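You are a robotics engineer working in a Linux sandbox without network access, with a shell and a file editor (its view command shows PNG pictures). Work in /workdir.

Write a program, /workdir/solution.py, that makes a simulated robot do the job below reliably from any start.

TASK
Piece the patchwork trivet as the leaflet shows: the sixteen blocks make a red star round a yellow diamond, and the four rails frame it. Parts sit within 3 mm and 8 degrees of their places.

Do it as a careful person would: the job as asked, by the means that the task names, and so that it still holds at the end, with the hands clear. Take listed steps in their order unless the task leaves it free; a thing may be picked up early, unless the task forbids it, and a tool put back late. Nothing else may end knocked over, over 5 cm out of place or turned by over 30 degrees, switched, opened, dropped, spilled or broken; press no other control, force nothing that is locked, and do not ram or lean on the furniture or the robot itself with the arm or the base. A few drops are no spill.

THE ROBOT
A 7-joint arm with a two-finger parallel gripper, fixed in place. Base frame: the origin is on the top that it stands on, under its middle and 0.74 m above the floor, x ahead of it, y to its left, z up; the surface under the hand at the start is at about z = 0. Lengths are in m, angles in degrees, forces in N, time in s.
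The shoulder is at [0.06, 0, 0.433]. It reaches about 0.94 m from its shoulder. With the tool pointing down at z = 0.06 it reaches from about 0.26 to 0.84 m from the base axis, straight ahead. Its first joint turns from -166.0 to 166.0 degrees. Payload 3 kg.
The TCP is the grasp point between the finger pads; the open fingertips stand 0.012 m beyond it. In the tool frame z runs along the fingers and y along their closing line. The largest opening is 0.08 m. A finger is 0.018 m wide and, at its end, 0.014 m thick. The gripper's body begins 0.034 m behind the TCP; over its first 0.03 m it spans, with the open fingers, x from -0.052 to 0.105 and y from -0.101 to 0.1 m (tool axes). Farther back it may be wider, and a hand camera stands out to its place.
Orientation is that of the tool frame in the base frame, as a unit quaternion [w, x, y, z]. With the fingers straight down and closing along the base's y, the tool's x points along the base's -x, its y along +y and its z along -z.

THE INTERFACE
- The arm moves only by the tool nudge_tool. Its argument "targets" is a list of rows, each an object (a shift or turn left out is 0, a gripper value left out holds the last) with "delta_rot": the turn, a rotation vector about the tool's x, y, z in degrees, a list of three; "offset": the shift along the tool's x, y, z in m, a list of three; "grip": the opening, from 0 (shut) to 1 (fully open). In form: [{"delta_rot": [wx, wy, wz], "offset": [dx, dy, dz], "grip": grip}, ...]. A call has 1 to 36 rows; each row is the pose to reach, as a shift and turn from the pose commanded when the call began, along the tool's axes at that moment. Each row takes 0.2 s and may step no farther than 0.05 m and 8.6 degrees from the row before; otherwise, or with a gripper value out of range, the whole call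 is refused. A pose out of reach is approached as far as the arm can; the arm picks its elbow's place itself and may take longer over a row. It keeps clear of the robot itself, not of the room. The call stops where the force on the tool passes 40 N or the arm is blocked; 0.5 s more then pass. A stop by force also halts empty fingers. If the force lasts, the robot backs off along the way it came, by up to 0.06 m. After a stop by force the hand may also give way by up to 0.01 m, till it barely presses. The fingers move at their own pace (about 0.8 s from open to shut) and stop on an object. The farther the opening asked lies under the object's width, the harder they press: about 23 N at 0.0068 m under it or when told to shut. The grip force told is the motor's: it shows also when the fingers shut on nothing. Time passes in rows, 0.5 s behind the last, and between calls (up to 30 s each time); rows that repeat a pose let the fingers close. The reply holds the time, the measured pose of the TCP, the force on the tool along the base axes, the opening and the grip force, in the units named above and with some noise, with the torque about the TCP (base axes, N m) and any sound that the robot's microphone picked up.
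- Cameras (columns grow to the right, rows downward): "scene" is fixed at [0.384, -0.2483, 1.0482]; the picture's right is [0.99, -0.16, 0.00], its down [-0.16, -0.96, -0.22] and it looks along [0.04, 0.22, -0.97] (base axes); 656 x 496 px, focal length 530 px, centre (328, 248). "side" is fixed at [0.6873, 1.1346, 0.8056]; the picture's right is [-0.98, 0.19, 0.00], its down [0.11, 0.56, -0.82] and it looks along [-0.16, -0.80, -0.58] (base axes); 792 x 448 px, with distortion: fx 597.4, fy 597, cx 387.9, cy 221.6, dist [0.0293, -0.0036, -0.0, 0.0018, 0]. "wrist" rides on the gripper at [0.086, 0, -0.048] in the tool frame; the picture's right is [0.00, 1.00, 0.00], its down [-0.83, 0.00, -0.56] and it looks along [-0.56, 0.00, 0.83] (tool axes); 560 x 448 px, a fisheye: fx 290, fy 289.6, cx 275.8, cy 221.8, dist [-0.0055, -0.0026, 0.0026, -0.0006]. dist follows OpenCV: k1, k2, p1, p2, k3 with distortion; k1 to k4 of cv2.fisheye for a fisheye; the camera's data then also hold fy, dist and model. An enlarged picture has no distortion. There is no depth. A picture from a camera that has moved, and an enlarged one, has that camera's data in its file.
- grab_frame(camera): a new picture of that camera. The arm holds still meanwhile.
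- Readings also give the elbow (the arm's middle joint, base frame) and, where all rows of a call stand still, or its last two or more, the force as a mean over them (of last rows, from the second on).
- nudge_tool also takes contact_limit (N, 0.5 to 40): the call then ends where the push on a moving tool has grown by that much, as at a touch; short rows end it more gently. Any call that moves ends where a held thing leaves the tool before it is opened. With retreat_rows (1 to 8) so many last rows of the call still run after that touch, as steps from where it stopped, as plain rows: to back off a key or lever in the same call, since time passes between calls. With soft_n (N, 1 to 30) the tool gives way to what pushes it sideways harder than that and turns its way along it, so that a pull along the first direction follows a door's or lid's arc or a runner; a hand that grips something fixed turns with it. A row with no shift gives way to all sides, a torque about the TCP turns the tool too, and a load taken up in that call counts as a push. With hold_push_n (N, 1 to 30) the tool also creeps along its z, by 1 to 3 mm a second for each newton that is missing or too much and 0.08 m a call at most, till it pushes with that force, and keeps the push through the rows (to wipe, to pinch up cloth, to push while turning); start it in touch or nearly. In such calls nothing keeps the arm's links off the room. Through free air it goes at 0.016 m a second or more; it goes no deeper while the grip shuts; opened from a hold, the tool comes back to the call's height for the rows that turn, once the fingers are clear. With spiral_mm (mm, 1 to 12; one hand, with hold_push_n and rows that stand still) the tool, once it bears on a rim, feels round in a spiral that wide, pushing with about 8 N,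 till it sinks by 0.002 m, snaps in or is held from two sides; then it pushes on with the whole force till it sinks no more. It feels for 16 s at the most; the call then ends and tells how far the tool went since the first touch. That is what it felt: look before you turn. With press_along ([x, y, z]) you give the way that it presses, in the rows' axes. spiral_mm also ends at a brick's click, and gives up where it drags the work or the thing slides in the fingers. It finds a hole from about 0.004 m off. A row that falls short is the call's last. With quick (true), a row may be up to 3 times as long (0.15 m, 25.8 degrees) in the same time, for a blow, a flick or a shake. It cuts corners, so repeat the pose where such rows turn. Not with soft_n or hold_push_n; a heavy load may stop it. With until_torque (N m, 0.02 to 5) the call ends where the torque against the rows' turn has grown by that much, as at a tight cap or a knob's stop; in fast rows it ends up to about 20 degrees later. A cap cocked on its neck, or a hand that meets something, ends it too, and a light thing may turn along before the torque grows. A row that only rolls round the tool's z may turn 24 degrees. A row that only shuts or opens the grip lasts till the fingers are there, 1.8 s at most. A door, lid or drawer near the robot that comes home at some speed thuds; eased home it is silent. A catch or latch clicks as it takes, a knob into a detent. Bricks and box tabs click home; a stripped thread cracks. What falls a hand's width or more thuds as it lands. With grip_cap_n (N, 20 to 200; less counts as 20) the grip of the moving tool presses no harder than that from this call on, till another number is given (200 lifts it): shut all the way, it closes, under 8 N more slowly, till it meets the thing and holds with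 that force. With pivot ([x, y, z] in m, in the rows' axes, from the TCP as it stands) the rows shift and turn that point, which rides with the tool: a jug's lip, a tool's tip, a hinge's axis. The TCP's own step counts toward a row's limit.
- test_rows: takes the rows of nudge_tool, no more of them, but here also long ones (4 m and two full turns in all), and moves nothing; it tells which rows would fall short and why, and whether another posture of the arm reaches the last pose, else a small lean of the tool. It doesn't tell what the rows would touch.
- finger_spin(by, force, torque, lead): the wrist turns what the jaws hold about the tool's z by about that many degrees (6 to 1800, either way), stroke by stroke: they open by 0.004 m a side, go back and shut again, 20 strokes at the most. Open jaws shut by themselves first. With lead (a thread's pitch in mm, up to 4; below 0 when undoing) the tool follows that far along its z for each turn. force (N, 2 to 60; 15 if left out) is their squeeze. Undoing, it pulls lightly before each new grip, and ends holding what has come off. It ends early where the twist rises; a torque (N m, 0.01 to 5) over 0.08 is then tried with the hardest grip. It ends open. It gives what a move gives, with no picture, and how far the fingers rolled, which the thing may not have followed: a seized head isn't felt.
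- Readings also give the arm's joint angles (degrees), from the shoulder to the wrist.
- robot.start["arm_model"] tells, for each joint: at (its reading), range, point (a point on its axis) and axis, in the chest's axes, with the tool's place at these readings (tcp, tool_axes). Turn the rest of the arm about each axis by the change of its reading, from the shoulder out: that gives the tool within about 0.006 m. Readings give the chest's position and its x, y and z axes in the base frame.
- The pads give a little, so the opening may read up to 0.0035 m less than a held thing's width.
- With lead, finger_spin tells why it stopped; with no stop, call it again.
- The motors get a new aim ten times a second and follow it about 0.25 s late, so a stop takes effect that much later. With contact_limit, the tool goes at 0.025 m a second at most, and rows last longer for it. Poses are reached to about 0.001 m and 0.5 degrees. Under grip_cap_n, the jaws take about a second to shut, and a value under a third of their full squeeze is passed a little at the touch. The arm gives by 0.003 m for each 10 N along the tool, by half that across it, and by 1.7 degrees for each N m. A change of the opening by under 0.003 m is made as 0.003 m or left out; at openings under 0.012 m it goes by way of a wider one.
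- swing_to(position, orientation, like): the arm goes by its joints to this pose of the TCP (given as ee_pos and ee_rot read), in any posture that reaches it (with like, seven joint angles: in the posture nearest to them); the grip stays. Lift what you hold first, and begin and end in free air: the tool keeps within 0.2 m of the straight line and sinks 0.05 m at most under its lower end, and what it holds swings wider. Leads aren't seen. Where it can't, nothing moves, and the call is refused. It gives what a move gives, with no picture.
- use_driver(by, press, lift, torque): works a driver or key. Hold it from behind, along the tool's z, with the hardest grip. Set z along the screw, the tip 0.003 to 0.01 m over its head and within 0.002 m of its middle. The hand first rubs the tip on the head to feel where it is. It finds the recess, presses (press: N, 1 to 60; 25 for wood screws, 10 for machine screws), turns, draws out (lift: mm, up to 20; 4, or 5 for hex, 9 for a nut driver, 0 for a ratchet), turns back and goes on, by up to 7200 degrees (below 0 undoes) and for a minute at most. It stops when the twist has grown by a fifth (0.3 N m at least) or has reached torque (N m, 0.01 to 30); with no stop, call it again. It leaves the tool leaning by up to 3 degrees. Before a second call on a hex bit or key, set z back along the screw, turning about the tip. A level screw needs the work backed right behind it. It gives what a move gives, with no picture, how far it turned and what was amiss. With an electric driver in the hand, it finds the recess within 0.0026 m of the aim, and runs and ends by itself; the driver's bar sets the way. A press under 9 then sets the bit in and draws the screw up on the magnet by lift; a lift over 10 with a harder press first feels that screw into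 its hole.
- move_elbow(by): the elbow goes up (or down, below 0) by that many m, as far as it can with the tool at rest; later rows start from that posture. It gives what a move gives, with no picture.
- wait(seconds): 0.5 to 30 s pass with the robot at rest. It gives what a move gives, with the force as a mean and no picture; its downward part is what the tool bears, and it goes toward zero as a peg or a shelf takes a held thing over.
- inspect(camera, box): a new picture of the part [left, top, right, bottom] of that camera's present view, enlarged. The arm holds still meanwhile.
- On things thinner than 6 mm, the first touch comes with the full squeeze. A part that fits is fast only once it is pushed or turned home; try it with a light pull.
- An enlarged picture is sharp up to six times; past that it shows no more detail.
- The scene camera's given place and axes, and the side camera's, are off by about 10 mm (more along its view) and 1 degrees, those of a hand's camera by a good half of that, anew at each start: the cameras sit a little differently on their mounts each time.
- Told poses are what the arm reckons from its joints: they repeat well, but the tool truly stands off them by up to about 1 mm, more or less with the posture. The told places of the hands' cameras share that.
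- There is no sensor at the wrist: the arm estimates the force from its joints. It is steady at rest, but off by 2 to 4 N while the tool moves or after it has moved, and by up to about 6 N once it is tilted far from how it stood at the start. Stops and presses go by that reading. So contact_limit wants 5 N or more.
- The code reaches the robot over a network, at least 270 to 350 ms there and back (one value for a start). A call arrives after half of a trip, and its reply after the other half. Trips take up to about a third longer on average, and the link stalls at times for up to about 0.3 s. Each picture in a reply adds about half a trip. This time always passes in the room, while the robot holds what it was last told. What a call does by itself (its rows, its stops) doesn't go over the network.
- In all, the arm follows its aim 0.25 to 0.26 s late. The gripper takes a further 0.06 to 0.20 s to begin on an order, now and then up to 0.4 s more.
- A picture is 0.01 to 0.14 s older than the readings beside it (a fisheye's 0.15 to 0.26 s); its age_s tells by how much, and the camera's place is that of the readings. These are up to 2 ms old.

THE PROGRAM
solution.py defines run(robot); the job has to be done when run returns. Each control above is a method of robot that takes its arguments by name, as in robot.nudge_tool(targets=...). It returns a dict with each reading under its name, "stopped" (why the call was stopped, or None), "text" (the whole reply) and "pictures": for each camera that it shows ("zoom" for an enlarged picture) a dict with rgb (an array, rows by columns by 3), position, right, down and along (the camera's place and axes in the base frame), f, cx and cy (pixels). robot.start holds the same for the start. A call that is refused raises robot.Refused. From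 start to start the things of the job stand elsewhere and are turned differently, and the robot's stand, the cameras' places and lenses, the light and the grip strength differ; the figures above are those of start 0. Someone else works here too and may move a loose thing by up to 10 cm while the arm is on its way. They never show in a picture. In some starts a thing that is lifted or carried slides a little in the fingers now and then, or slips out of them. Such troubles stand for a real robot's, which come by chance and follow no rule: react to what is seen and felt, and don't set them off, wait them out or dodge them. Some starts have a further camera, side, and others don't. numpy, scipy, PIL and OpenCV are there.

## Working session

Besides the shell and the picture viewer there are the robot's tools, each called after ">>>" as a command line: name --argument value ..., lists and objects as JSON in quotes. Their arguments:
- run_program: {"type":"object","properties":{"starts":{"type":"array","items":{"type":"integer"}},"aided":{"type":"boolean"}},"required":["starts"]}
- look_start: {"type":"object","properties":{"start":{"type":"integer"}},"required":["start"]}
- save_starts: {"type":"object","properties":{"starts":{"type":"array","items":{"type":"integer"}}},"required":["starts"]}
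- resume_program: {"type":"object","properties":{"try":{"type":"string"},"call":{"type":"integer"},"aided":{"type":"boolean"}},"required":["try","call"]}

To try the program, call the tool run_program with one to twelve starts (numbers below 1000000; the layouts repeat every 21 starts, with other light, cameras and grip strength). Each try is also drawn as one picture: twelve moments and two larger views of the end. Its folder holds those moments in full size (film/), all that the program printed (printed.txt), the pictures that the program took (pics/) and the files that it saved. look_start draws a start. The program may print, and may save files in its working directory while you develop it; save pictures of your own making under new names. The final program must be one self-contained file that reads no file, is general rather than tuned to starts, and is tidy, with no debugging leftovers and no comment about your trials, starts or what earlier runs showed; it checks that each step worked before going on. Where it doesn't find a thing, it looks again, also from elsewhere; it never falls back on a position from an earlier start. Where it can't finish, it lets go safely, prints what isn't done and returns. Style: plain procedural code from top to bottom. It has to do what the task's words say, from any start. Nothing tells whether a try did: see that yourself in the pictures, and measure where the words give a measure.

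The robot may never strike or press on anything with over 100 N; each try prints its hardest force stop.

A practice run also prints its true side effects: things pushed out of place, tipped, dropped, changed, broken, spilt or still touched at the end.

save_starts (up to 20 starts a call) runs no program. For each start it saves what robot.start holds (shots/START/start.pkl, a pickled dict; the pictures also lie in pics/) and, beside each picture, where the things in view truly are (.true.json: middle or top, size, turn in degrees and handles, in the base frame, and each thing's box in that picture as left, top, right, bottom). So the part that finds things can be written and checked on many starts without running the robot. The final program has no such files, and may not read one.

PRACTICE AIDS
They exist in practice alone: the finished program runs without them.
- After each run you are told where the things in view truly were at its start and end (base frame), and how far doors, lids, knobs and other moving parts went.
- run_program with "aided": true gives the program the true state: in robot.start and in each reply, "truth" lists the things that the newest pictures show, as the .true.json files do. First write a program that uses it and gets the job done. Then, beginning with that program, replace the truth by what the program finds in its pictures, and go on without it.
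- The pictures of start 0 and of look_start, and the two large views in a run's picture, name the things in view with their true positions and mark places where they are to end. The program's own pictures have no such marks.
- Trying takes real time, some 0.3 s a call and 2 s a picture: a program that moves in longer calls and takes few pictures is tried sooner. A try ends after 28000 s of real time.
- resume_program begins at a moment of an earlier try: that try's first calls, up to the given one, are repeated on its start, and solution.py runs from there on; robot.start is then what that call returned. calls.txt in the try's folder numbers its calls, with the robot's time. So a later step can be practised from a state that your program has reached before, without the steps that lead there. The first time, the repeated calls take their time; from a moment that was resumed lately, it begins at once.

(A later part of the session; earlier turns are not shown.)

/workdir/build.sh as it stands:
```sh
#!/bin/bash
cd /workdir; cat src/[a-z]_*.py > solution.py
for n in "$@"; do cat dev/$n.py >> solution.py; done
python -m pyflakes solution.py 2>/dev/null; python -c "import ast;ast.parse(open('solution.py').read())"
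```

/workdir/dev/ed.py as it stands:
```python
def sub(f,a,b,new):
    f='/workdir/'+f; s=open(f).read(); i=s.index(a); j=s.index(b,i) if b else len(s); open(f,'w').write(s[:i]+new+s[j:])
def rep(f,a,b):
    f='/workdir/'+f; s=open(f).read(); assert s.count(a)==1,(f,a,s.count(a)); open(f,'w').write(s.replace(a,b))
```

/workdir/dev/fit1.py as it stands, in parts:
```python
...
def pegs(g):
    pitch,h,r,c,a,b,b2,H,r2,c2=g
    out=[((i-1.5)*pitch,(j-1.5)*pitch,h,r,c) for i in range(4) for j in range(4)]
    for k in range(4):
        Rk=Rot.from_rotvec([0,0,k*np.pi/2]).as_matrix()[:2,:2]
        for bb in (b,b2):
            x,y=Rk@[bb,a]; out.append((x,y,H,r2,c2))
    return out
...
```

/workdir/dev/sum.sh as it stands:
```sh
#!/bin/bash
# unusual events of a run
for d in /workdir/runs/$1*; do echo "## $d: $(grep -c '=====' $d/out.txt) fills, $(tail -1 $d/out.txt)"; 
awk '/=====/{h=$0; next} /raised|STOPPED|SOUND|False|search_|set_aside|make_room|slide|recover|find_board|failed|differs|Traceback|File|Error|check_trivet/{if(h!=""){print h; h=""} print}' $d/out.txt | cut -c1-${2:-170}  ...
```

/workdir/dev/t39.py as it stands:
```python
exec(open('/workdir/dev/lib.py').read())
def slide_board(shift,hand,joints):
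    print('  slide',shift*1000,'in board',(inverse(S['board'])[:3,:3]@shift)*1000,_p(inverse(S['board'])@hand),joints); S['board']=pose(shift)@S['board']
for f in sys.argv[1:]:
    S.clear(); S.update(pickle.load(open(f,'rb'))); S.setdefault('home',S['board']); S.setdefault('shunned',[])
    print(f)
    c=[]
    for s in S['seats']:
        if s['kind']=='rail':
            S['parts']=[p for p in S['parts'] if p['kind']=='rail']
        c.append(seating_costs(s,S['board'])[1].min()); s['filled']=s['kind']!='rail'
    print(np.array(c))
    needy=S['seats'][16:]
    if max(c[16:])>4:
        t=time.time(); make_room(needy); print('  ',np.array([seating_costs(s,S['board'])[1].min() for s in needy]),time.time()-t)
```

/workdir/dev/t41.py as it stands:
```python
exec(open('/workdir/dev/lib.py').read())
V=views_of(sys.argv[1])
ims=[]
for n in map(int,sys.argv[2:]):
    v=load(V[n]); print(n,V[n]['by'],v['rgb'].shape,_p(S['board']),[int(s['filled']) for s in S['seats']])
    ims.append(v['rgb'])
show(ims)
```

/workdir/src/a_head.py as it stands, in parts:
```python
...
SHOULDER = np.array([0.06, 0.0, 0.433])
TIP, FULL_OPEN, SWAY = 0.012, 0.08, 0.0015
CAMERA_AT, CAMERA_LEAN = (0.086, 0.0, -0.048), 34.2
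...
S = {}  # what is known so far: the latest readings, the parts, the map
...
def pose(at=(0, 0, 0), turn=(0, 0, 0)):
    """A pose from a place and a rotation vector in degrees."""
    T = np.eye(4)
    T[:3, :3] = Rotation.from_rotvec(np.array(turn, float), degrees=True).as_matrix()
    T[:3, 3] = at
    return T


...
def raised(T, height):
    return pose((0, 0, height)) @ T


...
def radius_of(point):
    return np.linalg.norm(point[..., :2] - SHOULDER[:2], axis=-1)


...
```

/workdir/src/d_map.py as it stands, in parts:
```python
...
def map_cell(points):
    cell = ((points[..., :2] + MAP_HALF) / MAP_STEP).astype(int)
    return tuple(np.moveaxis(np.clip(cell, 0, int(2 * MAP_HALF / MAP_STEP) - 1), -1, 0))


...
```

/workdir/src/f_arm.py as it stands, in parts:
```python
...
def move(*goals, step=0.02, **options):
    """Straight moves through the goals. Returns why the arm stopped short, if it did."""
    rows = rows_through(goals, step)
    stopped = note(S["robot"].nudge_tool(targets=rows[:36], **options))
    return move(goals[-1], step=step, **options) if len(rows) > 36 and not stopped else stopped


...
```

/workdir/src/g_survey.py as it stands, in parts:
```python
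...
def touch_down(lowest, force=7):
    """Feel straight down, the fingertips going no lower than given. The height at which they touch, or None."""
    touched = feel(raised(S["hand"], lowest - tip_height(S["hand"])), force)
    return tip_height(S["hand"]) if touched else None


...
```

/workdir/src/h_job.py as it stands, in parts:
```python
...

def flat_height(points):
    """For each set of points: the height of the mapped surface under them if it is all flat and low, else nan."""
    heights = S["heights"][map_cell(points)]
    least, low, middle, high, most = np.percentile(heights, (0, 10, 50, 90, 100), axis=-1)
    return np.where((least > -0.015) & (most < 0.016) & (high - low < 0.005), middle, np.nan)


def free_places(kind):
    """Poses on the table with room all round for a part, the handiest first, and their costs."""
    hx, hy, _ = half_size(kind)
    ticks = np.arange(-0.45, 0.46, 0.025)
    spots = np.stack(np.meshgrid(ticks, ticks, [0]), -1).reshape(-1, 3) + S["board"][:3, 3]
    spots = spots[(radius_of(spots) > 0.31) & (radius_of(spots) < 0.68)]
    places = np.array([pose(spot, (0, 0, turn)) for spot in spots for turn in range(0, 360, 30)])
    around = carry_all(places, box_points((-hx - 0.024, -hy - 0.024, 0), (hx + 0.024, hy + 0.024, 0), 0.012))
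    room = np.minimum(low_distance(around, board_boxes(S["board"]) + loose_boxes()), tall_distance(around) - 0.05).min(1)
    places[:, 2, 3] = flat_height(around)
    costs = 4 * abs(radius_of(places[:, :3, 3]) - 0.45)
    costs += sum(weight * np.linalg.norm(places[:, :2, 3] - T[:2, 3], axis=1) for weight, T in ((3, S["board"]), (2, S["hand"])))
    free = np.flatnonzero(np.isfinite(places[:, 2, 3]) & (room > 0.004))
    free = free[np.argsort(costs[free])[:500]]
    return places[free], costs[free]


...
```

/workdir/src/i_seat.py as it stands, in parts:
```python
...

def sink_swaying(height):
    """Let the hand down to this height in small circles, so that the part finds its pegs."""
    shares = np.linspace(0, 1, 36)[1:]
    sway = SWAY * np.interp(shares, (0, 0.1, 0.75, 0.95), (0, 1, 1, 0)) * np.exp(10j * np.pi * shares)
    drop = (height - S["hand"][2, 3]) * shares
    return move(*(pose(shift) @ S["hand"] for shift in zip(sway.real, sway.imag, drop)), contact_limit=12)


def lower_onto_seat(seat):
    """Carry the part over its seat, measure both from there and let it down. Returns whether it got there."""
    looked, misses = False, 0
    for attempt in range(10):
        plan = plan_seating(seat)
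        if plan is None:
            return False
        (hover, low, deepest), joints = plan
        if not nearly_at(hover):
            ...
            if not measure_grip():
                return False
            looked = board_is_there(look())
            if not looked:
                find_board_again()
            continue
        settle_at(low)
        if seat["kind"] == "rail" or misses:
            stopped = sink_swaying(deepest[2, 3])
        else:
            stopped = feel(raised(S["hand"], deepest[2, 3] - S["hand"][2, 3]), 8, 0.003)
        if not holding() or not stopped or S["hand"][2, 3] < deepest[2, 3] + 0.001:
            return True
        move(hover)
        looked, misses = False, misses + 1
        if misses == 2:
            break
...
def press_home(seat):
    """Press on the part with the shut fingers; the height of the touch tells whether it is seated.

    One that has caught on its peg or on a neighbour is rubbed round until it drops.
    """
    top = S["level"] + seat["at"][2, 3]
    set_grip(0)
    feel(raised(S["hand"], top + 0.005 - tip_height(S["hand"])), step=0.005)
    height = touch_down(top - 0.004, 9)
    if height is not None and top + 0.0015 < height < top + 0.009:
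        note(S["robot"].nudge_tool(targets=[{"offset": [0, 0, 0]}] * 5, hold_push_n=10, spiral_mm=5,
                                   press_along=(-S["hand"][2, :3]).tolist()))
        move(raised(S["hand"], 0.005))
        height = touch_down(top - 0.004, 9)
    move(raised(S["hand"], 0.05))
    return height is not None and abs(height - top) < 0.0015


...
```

View /workdir/tmp/a.png

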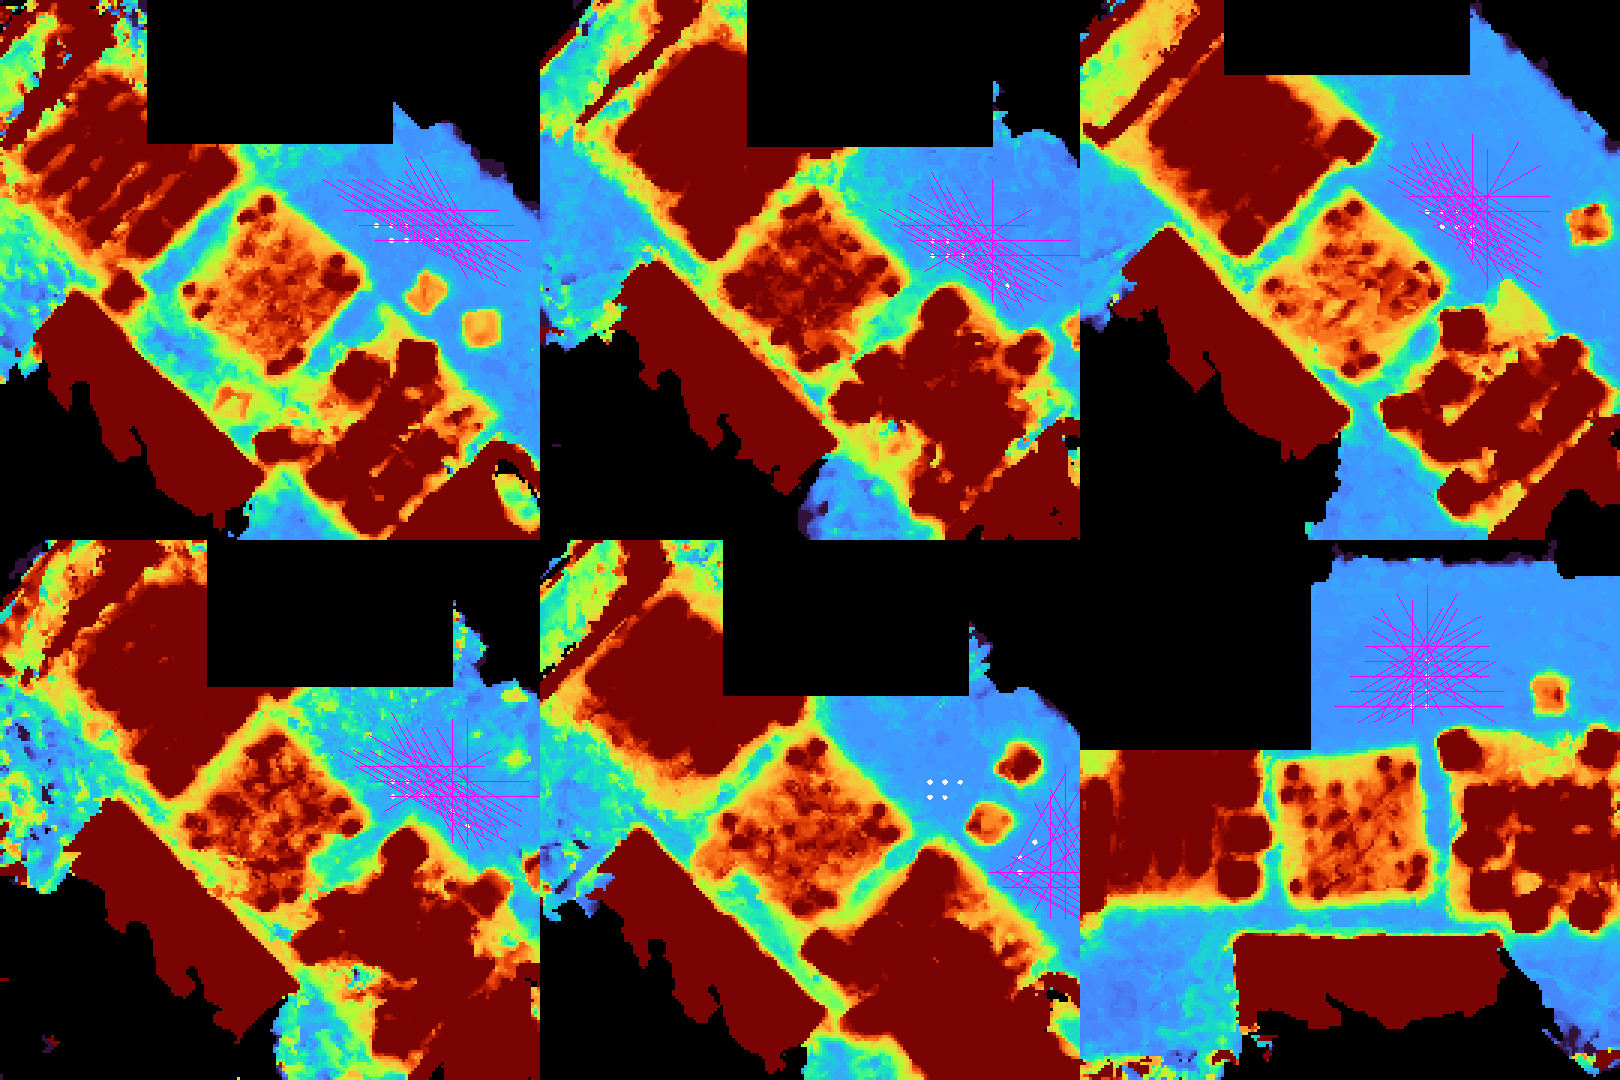

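```bash
cd /workdir && python - <<'E'
exec(open('dev/ed.py').read())
sub('src/h_job.py','def flat_height','def free_places','''def mapped_surface(points):
    """For each set of points: the height under them if it is all flat and low (else nan), and that of its highest bump."""
    heights = S["heights"][map_cell(points)]
    least, low, middle, high, most = np.percentile(heights, (0, 10, 50, 90, 100), axis=-1)
    return np.where((least > -0.015) & (most < 0.016) & (high - low < 0.005), middle, np.nan), most - middle


''')
rep('src/h_job.py','''    places[:, 2, 3] = flat_height(around)
    costs = 4 * abs(radius_of(places[:, :3, 3]) - 0.45)
''','''    places[:, 2, 3], bump = mapped_surface(around)
    costs = 4 * abs(radius_of(places[:, :3, 3]) - 0.45) + 300 * np.maximum(bump - 0.003, 0)
''')
sub('src/i_seat.py','def sink_swaying','def lower_onto_seat','''def sink_swaying(height, radius):
    """Let the hand down to this height in small circles, so that a part finds its pegs."""
    shares = np.linspace(0, 1, 36)[1:]
    sway = radius * np.interp(shares, (0, 0.1, 0.75, 0.95), (0, 1, 1, 0)) * np.exp(10j * np.pi * shares)
    drop = (height - S["hand"][2, 3]) * shares
    return move(*(pose(shift) @ S["hand"] for shift in zip(sway.real, sway.imag, drop)), contact_limit=12)


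''')
rep('src/i_seat.py','sink_swaying(deepest[2, 3])','sink_swaying(deepest[2, 3], 0.0015)')
rep('src/a_head.py','TIP, FULL_OPEN, SWAY = 0.012, 0.08, 0.0015','TIP, FULL_OPEN = 0.012, 0.08')
sub('src/i_seat.py','    if height is not None and top + 0.0015','    move(raised(S["hand"], 0.05))','''    for radius in (0.003, 0.005):
        if height is not None and top + 0.0015 < height < top + 0.009:
            sink_swaying(S["hand"][2, 3] - 0.002, radius)
            move(raised(S["hand"], 0.005))
            height = touch_down(top - 0.004, 9)
''')
E
./build.sh shim; python dev/t39.py runs/016_start0/S.pkl runs/016_start7/S.pkl tmp/S4.pkl tmp/S14.pkl tmp/S20.pkl
```

```text
runs/016_start0/S.pkl
[0.3 0.  0.  0.8 0.  0.8 0.9 1.1 0.  0.9 1.2 1.4 0.3 1.1 1.4 2.2 0.8 0.8 1.5 1.3]
runs/016_start7/S.pkl
[1.  0.8 0.8 0.8 0.  0.8 0.9 1.  0.  1.  1.2 1.3 0.4 1.2 1.4 2.2 inf 0.8 2.2 1.2]
  slide [-18.8  29.5   0. ] in board [ -9.1 -33.8   0. ] (-83.7 -94.9 16.0 y66.3 t0.0) [  11.6   29.9    0.   157.4    0.    -7.2 -102.2]
   [1.8 0.8 2.3 1.4] 3.486212968826294
tmp/S4.pkl
[1.  0.7 0.8 0.8 0.  0.8 0.8 0.8 0.  0.8 0.8 0.8 0.3 0.8 0.8 0.8 inf 0.8 0.8 0.8]
  slide [-26.   23.5   0. ] in board [  0. -35.   0.] (-83.7 -94.9 16.0 y-113.7 t0.0) [ 20.8  36.8   0.  132.8  -0.   10.4  86.6]
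   [1.6 0.8 0.8 0.8] 2.8592936992645264
tmp/S14.pkl
[0.3 0.  0.  0.9 0.  0.8 1.  1.2 0.  1.1 1.3 2.  0.5 1.3 2.3 2.3 0.8 0.8 2.2 1.4]
tmp/S20.pkl
[0.3 0.  0.  0.8 0.  0.8 0.8 0.8 0.  0.8 0.9 1.1 0.3 0.8 1.1 2.4 4.  0.8 1.2 1. ]
```

>>> run_program --starts '[49,41]'

```text
start 49: the program ran to its end; ended at 1033 s after 675 calls; force stops 0; side effects: none; picture: runs/020_start49/film.png
truly, at the start (base frame, m): trivet backboard middle [0.416, -0.055, 0.013], turned -133.0 degrees; cream quilt block middle [0.708, 0.208, 0.015], turned 133.0 degrees; red and cream quilt block middle [0.527, 0.306, 0.013], turned 140.0 degrees; red and cream quilt block middle [0.656, 0.262, 0.015], turned 135.0 degrees; cream quilt block middle [0.535, 0.143, 0.015], turned -133.0 degrees; red and cream quilt block middle [0.599, 0.106, 0.015], turned -53.0 degrees; blue and yellow quilt block middle [0.226, -0.121, 0.015], turned -39.0 degrees; blue and yellow quilt block middle [0.77, 0.145, 0.015], turned 163.0 degrees; red and cream quilt block middle [0.593, 0.225, 0.015], turned -36.0 degrees; red and cream quilt block middle [0.632, 0.165, 0.015], turned -132.0 degrees; blue and yellow quilt block middle [0.282, -0.171, 0.015], turned 49.0 degrees; blue and yellow quilt block middle [0.174, -0.041, 0.015], turned 42.0 degrees; red and cream quilt block middle [0.613, 0.014, 0.015], turned 122.0 degrees; cream quilt block middle [0.338, -0.22, 0.015], turned 138.0 degrees; red and cream quilt block middle [0.554, 0.058, 0.015], turned -58.0 degrees; red and cream quilt block middle [0.49, 0.395, 0.007], turned 133.0 degrees
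truly, at the end (base frame, m): trivet backboard middle [0.366, 0.002, 0.013], turned -124.0 degrees; cream quilt block middle [0.27, -0.016, 0.018], turned -33.0 degrees; red and cream quilt block middle [0.308, -0.042, 0.018], turned -124.0 degrees; red and cream quilt block middle [0.321, 0.06, 0.018], turned 146.0 degrees; cream quilt block middle [0.347, 0.098, 0.018], turned -124.0 degrees; red and cream quilt block middle [0.424, 0.047, 0.018], turned 56.0 degrees; blue and yellow quilt block middle [0.333, -0.004, 0.018], turned -33.0 degrees; blue and yellow quilt block middle [0.359, 0.034, 0.018], turned -124.0 degrees; red and cream quilt block middle [0.385, 0.072, 0.018], turned -34.0 degrees; red and cream quilt block middle [0.346, -0.067, 0.018], turned 146.0 degrees; blue and yellow quilt block middle [0.398, 0.009, 0.018], turned 146.0 degrees; blue and yellow quilt block middle [0.372, -0.03, 0.018], turned 56.0 degrees; red and cream quilt block middle [0.436, -0.017, 0.018], turned -124.0 degrees; cream quilt block middle [0.461, 0.021, 0.018], turned -34.0 degrees; red and cream quilt block middle [0.41, -0.055, 0.018], turned -34.0 degrees; red and cream quilt block middle [0.295, 0.022, 0.018], turned 57.0 degrees
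Trouble with a rail part: no such part can be reached
The trivet is pieced.

start 41: the program ran to its end; ended at 54 s after 44 calls; force stops 0; side effects: none; picture: runs/020_start41/film.png
truly, at the start (base frame, m): trivet backboard middle [0.312, 0.314, 0.013], turned -84.0 degrees; cream quilt block middle [0.347, 0.7, 0.015], turned 179.0 degrees; red and cream quilt block middle [0.091, 0.637, 0.007], turned 97.0 degrees; red and cream quilt block middle [0.272, 0.7, 0.015], turned -180.0 degrees; cream quilt block middle [0.272, 0.53, 0.015], turned -87.0 degrees; red and cream quilt block middle [0.45, 0.604, 0.015], turned -73.0 degrees; blue and yellow quilt block middle [0.245, 0.125, 0.015], turned 3.0 degrees; blue and yellow quilt block middle [0.445, 0.703, 0.015], turned 73.0 degrees; red and cream quilt block middle [0.272, 0.615, 0.015], turned 91.0 degrees; red and cream quilt block middle [0.347, 0.615, 0.015], turned 87.0 degrees; blue and yellow quilt block middle [0.321, 0.147, 0.015], turned 99.0 degrees; blue and yellow quilt block middle [0.17, 0.125, 0.015], turned 2.0 degrees; red and cream quilt block middle [0.413, 0.539, 0.015], turned -178.0 degrees; cream quilt block middle [0.395, 0.125, 0.015], turned 180.0 degrees; red and cream quilt block middle [0.341, 0.514, 0.015], turned 139.0 degrees; red and cream quilt block middle [0.178, 0.72, 0.015], turned 69.0 degrees
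truly, at the end (base frame, m): trivet backboard middle [0.312, 0.314, 0.013], turned -84.0 degrees; cream quilt block middle [0.347, 0.7, 0.015], turned 179.0 degrees; red and cream quilt block middle [0.091, 0.637, 0.007], turned 97.0 degrees; red and cream quilt block middle [0.272, 0.7, 0.015], turned -180.0 degrees; cream quilt block middle [0.272, 0.53, 0.015], turned -87.0 degrees; red and cream quilt block middle [0.45, 0.604, 0.015], turned -73.0 degrees; blue and yellow quilt block middle [0.245, 0.125, 0.015], turned 3.0 degrees; blue and yellow quilt block middle [0.445, 0.703, 0.015], turned 73.0 degrees; red and cream quilt block middle [0.272, 0.615, 0.015], turned 91.0 degrees; red and cream quilt block middle [0.347, 0.615, 0.015], turned 87.0 degrees; blue and yellow quilt block middle [0.321, 0.147, 0.015], turned 99.0 degrees; blue and yellow quilt block middle [0.17, 0.125, 0.015], turned 2.0 degrees; red and cream quilt block middle [0.413, 0.539, 0.015], turned -178.0 degrees; cream quilt block middle [0.395, 0.125, 0.015], turned 180.0 degrees; red and cream quilt block middle [0.341, 0.514, 0.015], turned 139.0 degrees; red and cream quilt block middle [0.178, 0.72, 0.015], turned 69.0 degrees
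Giving up: cannot get above the table
Not done: no part at seats 1 (cream), 2 (red), 3 (red), 4 (cream), 5 (red), 6 (blue), 7 (blue), 8 (red), 9 (red), 10 (blue), 11 (blue), 12 (red), 13 (cream), 14 (red), 15 (red), 16 (cream), 17 (rail), 18 (rail), 19 (rail), 20 (rail)
```

```bash
cd /workdir && dev/sum.sh 020 190 70; cat runs/020_start41/out.txt; tail -5 runs/020_start41/calls.txt | cut -c1-300
```

```text
## /workdir/runs/020_start41: 0 fills,   44|   54 END
  35|   38 swing raised Refused('it found no way there; nothing moved')
  37|   42 swing raised Refused('it found no way there; nothing moved')
  40|   47 swing raised Refused('it found no way there; nothing moved')
  40|   47 swing raised Refused('it found no way there; nothing moved')
  43|   52 swing raised Refused('it found no way there; nothing moved')
  43|   52 travel failed no free route (-112.7 437.1 360.0 y21.6 t25.0) [120.  -6.  -1. 137. -30.  56. -64.]
  43|   52 survey raised RuntimeError('cannot get above the table')
## /workdir/runs/020_start49: 20 fills, 1070| 1033 END
  68|   66 fill ('=========', 0, 'cream')
  88|   93 close_on -> (False, '(174.9 -41.1 22.4 y-138.4 t0.0)')
  90|   96 search_near (('blue',), array([174.9, -41.1,  22.4]))
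  95|  103 search_near -> ('v21', ['blue(175.0 -41.2 22.0 y-138.5 t0.0)', 'blue(227.0 -121.1 22.0 y141.2 t0.0)'])
  95|  103 pick -> (False, 0.0754, '(226.2 -71.1 177.8 y-30.2 t0.2)', None)
 120|  129 set_aside (234.1 -62.0 65.5 y161.7 t50.3)
 133|  142 set_aside -> ('(394.5 271.5 76.3 y-150.1 t49.9)', 'blue', '(391.7 270.2 14.4 y-90.2 t0.0)')
 157|  166 board_is_there -> (False, 'v25', '(417.0 -54.5 11.0 y-132.8 t0.0)')
 157|  166 find_board_again 
 164|  172 find_board_again -> (367.0 2.0 11.0 y-124.3 t0.0)
 300|  316 fill ('=========', 5, 'blue')
 318|  334 posture differs [   1.   30.   -0.  159.   -0.   -9. -144.] [   3.   30.   -6.  159.  -17.   -9. -131.]
 666|  692 fill ('=========', 15, 'cream')
 727|  741 lower_onto_seat -> (False, '(274.0 -11.6 71.1 y55.5 t0.3)', '(-0.3 0.5 36.1 y-90.3 t0.1)')
 727|  741 set_aside (274.0 -11.6 71.1 y55.5 t0.3)
 744|  756 set_aside -> ('(365.2 223.3 76.2 y-120.0 t0.2)', 'cream', '(367.3 227.7 10.8 y59.9 t0.0)')
 783|  793 fill ('=========', 16, 'rail')
 789|  800 posture differs [ -50.   30.   -1.  160.   -2.  -10. -191.] [ -48.   31.  -10.  158.  -31.  -10. -167.]
 842|  839 fill ('=========', 17, 'rail')
 847|  844 look_at_part -> (False, 'v87', '(144.3 -271.6 22.9 y-41.7 t0.0)', '0.22')
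 847|  844 search_near (('rail',), array([ 144.3, -271.6,   22.9]))
 850|  847 search_near -> ('v88', ['rail(144.0 -270.7 22.0 y-41.9 t0.0)', 'rail(179.0 -230.8 19.5 y-41.6 t0.0)'])
 850|  847 pick -> (False, 0.0, '(145.2 -271.7 188.7 y119.9 t19.9)', None)
 902|  888 fill ('=========', 18, 'rail')
 907|  894 posture differs [-73.  30.   0. 158.   0.  -9. -31.] [-73.  31.  -5. 157. -20.  -8. -15.]
 908|  894 pick -> (False, 0.0, '(161.6 -328.4 64.6 y138.1 t0.3)', None)
 956|  936 fill ('=========', 19, 'rail')
 956|  936 fetch raised RuntimeError('no such part can be reached')
 956|  936 recover (297.9 85.7 88.1 y56.2 t0.1)
 957|  938 search_everywhere rail
 957|  938 find_board_again 
 965|  947 find_board_again -> (366.8 2.3 11.0 y-124.3 t0.0)
1003|  977 search_everywhere -> ra(144 -271 23)
1069| 1032 check_trivet -> ('v116', [1, 1, 1, 1, 1, 1, 1, 1, 1, 1, 1, 1, 1, 1, 1, 1, 1, 1, 1, 1])
  35|   38 swing raised Refused('it found no way there; nothing moved')
  37|   42 swing raised Refused('it found no way there; nothing moved')
  40|   47 swing raised Refused('it found no way there; nothing moved')
  40|   47 swing raised Refused('it found no way there; nothing moved')
  43|   52 swing raised Refused('it found no way there; nothing moved')
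  43|   52 travel failed no free route (-112.7 437.1 360.0 y21.6 t25.0) [120.  -6.  -1. 137. -30.  56. -64.]
  43|   52 survey raised RuntimeError('cannot get above the table')
  44|   54 END
35 42.2 s swing_to
36 46.7 s nudge_tool
37 50.8 s nudge_tool
38 52.2 s swing_to
39 53.6 s nudge_tool
```

View /workdir/runs/020_start49/film.png

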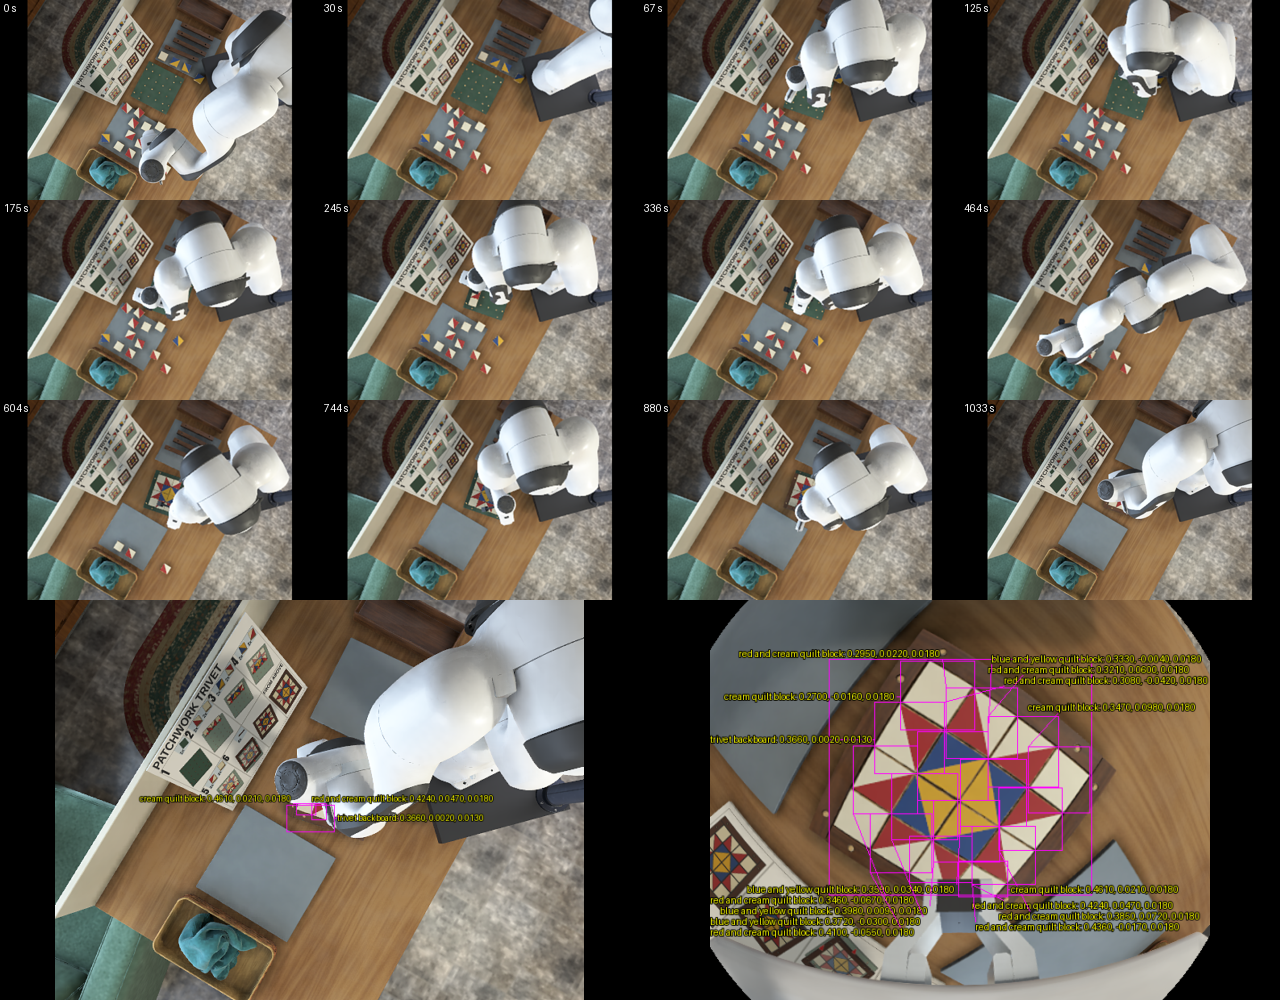

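```bash
cd /workdir && sed -n 1,32p runs/020_start49/out.txt | cut -c1-200; python dev/t41.py 020_start49 19 20 21 22 23 25; cat runs/020_start41/calls.txt | cut -c1-100 | tail -14; ls runs/020_start41
```

```text
  56|   65 touch_down -> 17.0
  68|   66 survey -> ('(417.0 -54.5 11.0 y-132.8 t0.0)', '0.0110', 20, 'cr(537 143 21) cr(462 163 21) cr(339 -221 21) cr(711 208 21) re(556 57 21) re(601 105 20) re(615 13 21) re(528 306 21) re(634 16
  68|   66 fill ('=========', 0, 'cream')
  68|   66 move_out ('blue', '(174.0 -41.4 21.1 y-138.5 t0.0)')
  69|   66 pick ('blue', '(174.0 -41.4 21.1 y-138.5 t0.0)')
  80|   83 look_at_part -> (True, 'v20', '(174.8 -41.0 22.3 y-138.4 t0.0)', '0.16')
  88|   93 close_on -> (False, '(174.9 -41.1 22.4 y-138.4 t0.0)')
  90|   96 search_near (('blue',), array([174.9, -41.1,  22.4]))
  95|  103 search_near -> ('v21', ['blue(175.0 -41.2 22.0 y-138.5 t0.0)', 'blue(227.0 -121.1 22.0 y141.2 t0.0)'])
  95|  103 pick -> (False, 0.0754, '(226.2 -71.1 177.8 y-30.2 t0.2)', None)
  95|  103 move_out ('blue', '(175.0 -41.2 22.0 y-138.5 t0.0)')
  97|  103 pick ('blue', '(175.0 -41.2 22.0 y-138.5 t0.0)')
 106|  115 look_at_part -> (True, 'v22', '(174.6 -40.8 22.2 y-138.2 t0.0)', '0.16')
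 117|  127 close_on -> (True, '(174.7 -40.9 22.4 y-138.2 t0.0)')
 120|  129 pick -> (True, 0.0444, '(234.1 -62.0 65.5 y161.7 t50.3)', '(-3.0 0.0 6.7 r[26.1 45.2 56. ])')
 120|  129 set_aside (234.1 -62.0 65.5 y161.7 t50.3)
 133|  142 set_aside -> ('(394.5 271.5 76.3 y-150.1 t49.9)', 'blue', '(391.7 270.2 14.4 y-90.2 t0.0)')
 134|  142 pick ('cream', '(339.0 -220.9 20.6 y48.4 t0.0)')
 140|  149 look_at_part -> (True, 'v23', '(338.2 -221.1 20.0 y48.3 t0.0)', '0.17')
 148|  160 close_on -> (True, '(339.5 -219.7 22.3 y48.3 t0.0)')
 150|  161 pick -> (True, 0.0438, '(337.9 -220.9 81.5 y48.4 t0.2)', '(-0.3 0.0 6.9 r[0. 0. 0.])')
 154|  166 measure_grip (-0.3 0.0 6.9 r[0. 0. 0.])
 156|  166 measure_grip -> (True, 'v24', '(-0.3 0.0 7.3 r[-0.1 -0.6 -0.2])')
 157|  166 board_is_there -> (False, 'v25', '(417.0 -54.5 11.0 y-132.8 t0.0)')
 157|  166 find_board_again 
 164|  172 board_is_there -> (True, 'v27', '(367.0 2.0 11.0 y-124.3 t0.0)')
 164|  172 find_board_again -> (367.0 2.0 11.0 y-124.3 t0.0)
 166|  174 measure_grip (-0.3 0.0 7.3 r[-0.1 -0.6 -0.2])
 167|  174 measure_grip -> (True, 'v28', '(-0.3 -0.0 7.3 r[-0.1 -0.6 -0.2])')
 168|  174 board_is_there -> (True, 'v29', '(366.6 2.7 11.0 y-124.3 t0.0)')
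 171|  178 lower_onto_seat -> (True, '(462.1 20.5 37.9 y-124.2 t0.5)', '(0.1 0.2 5.6 y89.9 t0.2)')
 175|  185 touch_down -> 25.4
19 calibrate (560, 560, 3) (415.8 -55.2 11.0 y47.8 t0.0) [0, 0, 0, 0, 0, 0, 0, 0, 0, 0, 0, 0, 0, 0, 0, 0, 0, 0, 0, 0]
20 look_at_part (560, 560, 3) (417.0 -54.5 11.0 y-132.8 t0.0) [0, 0, 0, 0, 0, 0, 0, 0, 0, 0, 0, 0, 0, 0, 0, 0, 0, 0, 0, 0]
21 view_from_above (560, 560, 3) (417.0 -54.5 11.0 y-132.8 t0.0) [0, 0, 0, 0, 0, 0, 0, 0, 0, 0, 0, 0, 0, 0, 0, 0, 0, 0, 0, 0]
22 look_at_part (560, 560, 3) (417.0 -54.5 11.0 y-132.8 t0.0) [0, 0, 0, 0, 0, 0, 0, 0, 0, 0, 0, 0, 0, 0, 0, 0, 0, 0, 0, 0]
23 look_at_part (560, 560, 3) (417.0 -54.5 11.0 y-132.8 t0.0) [0, 0, 0, 0, 0, 0, 0, 0, 0, 0, 0, 0, 0, 0, 0, 0, 0, 0, 0, 0]
25 lower_onto_seat (448, 560, 3) (417.0 -54.5 11.0 y-132.8 t0.0) [0, 0, 0, 0, 0, 0, 0, 0, 0, 0, 0, 0, 0, 0, 0, 0, 0, 0, 0, 0]
26 32.6 s swing_to
27 32.9 s grab_frame
28 34.5 s swing_to
29 34.8 s grab_frame
30 36.3 s swing_to
31 36.6 s grab_frame
32 38.2 s swing_to
33 38.5 s grab_frame
34 41.0 s swing_to
35 42.2 s swing_to
36 46.7 s nudge_tool
37 50.8 s nudge_tool
38 52.2 s swing_to
39 53.6 s nudge_tool
Send.pkl
calls.txt
film
film.png
out.txt
pics
printed.txt
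solution.py
views.pkl
```

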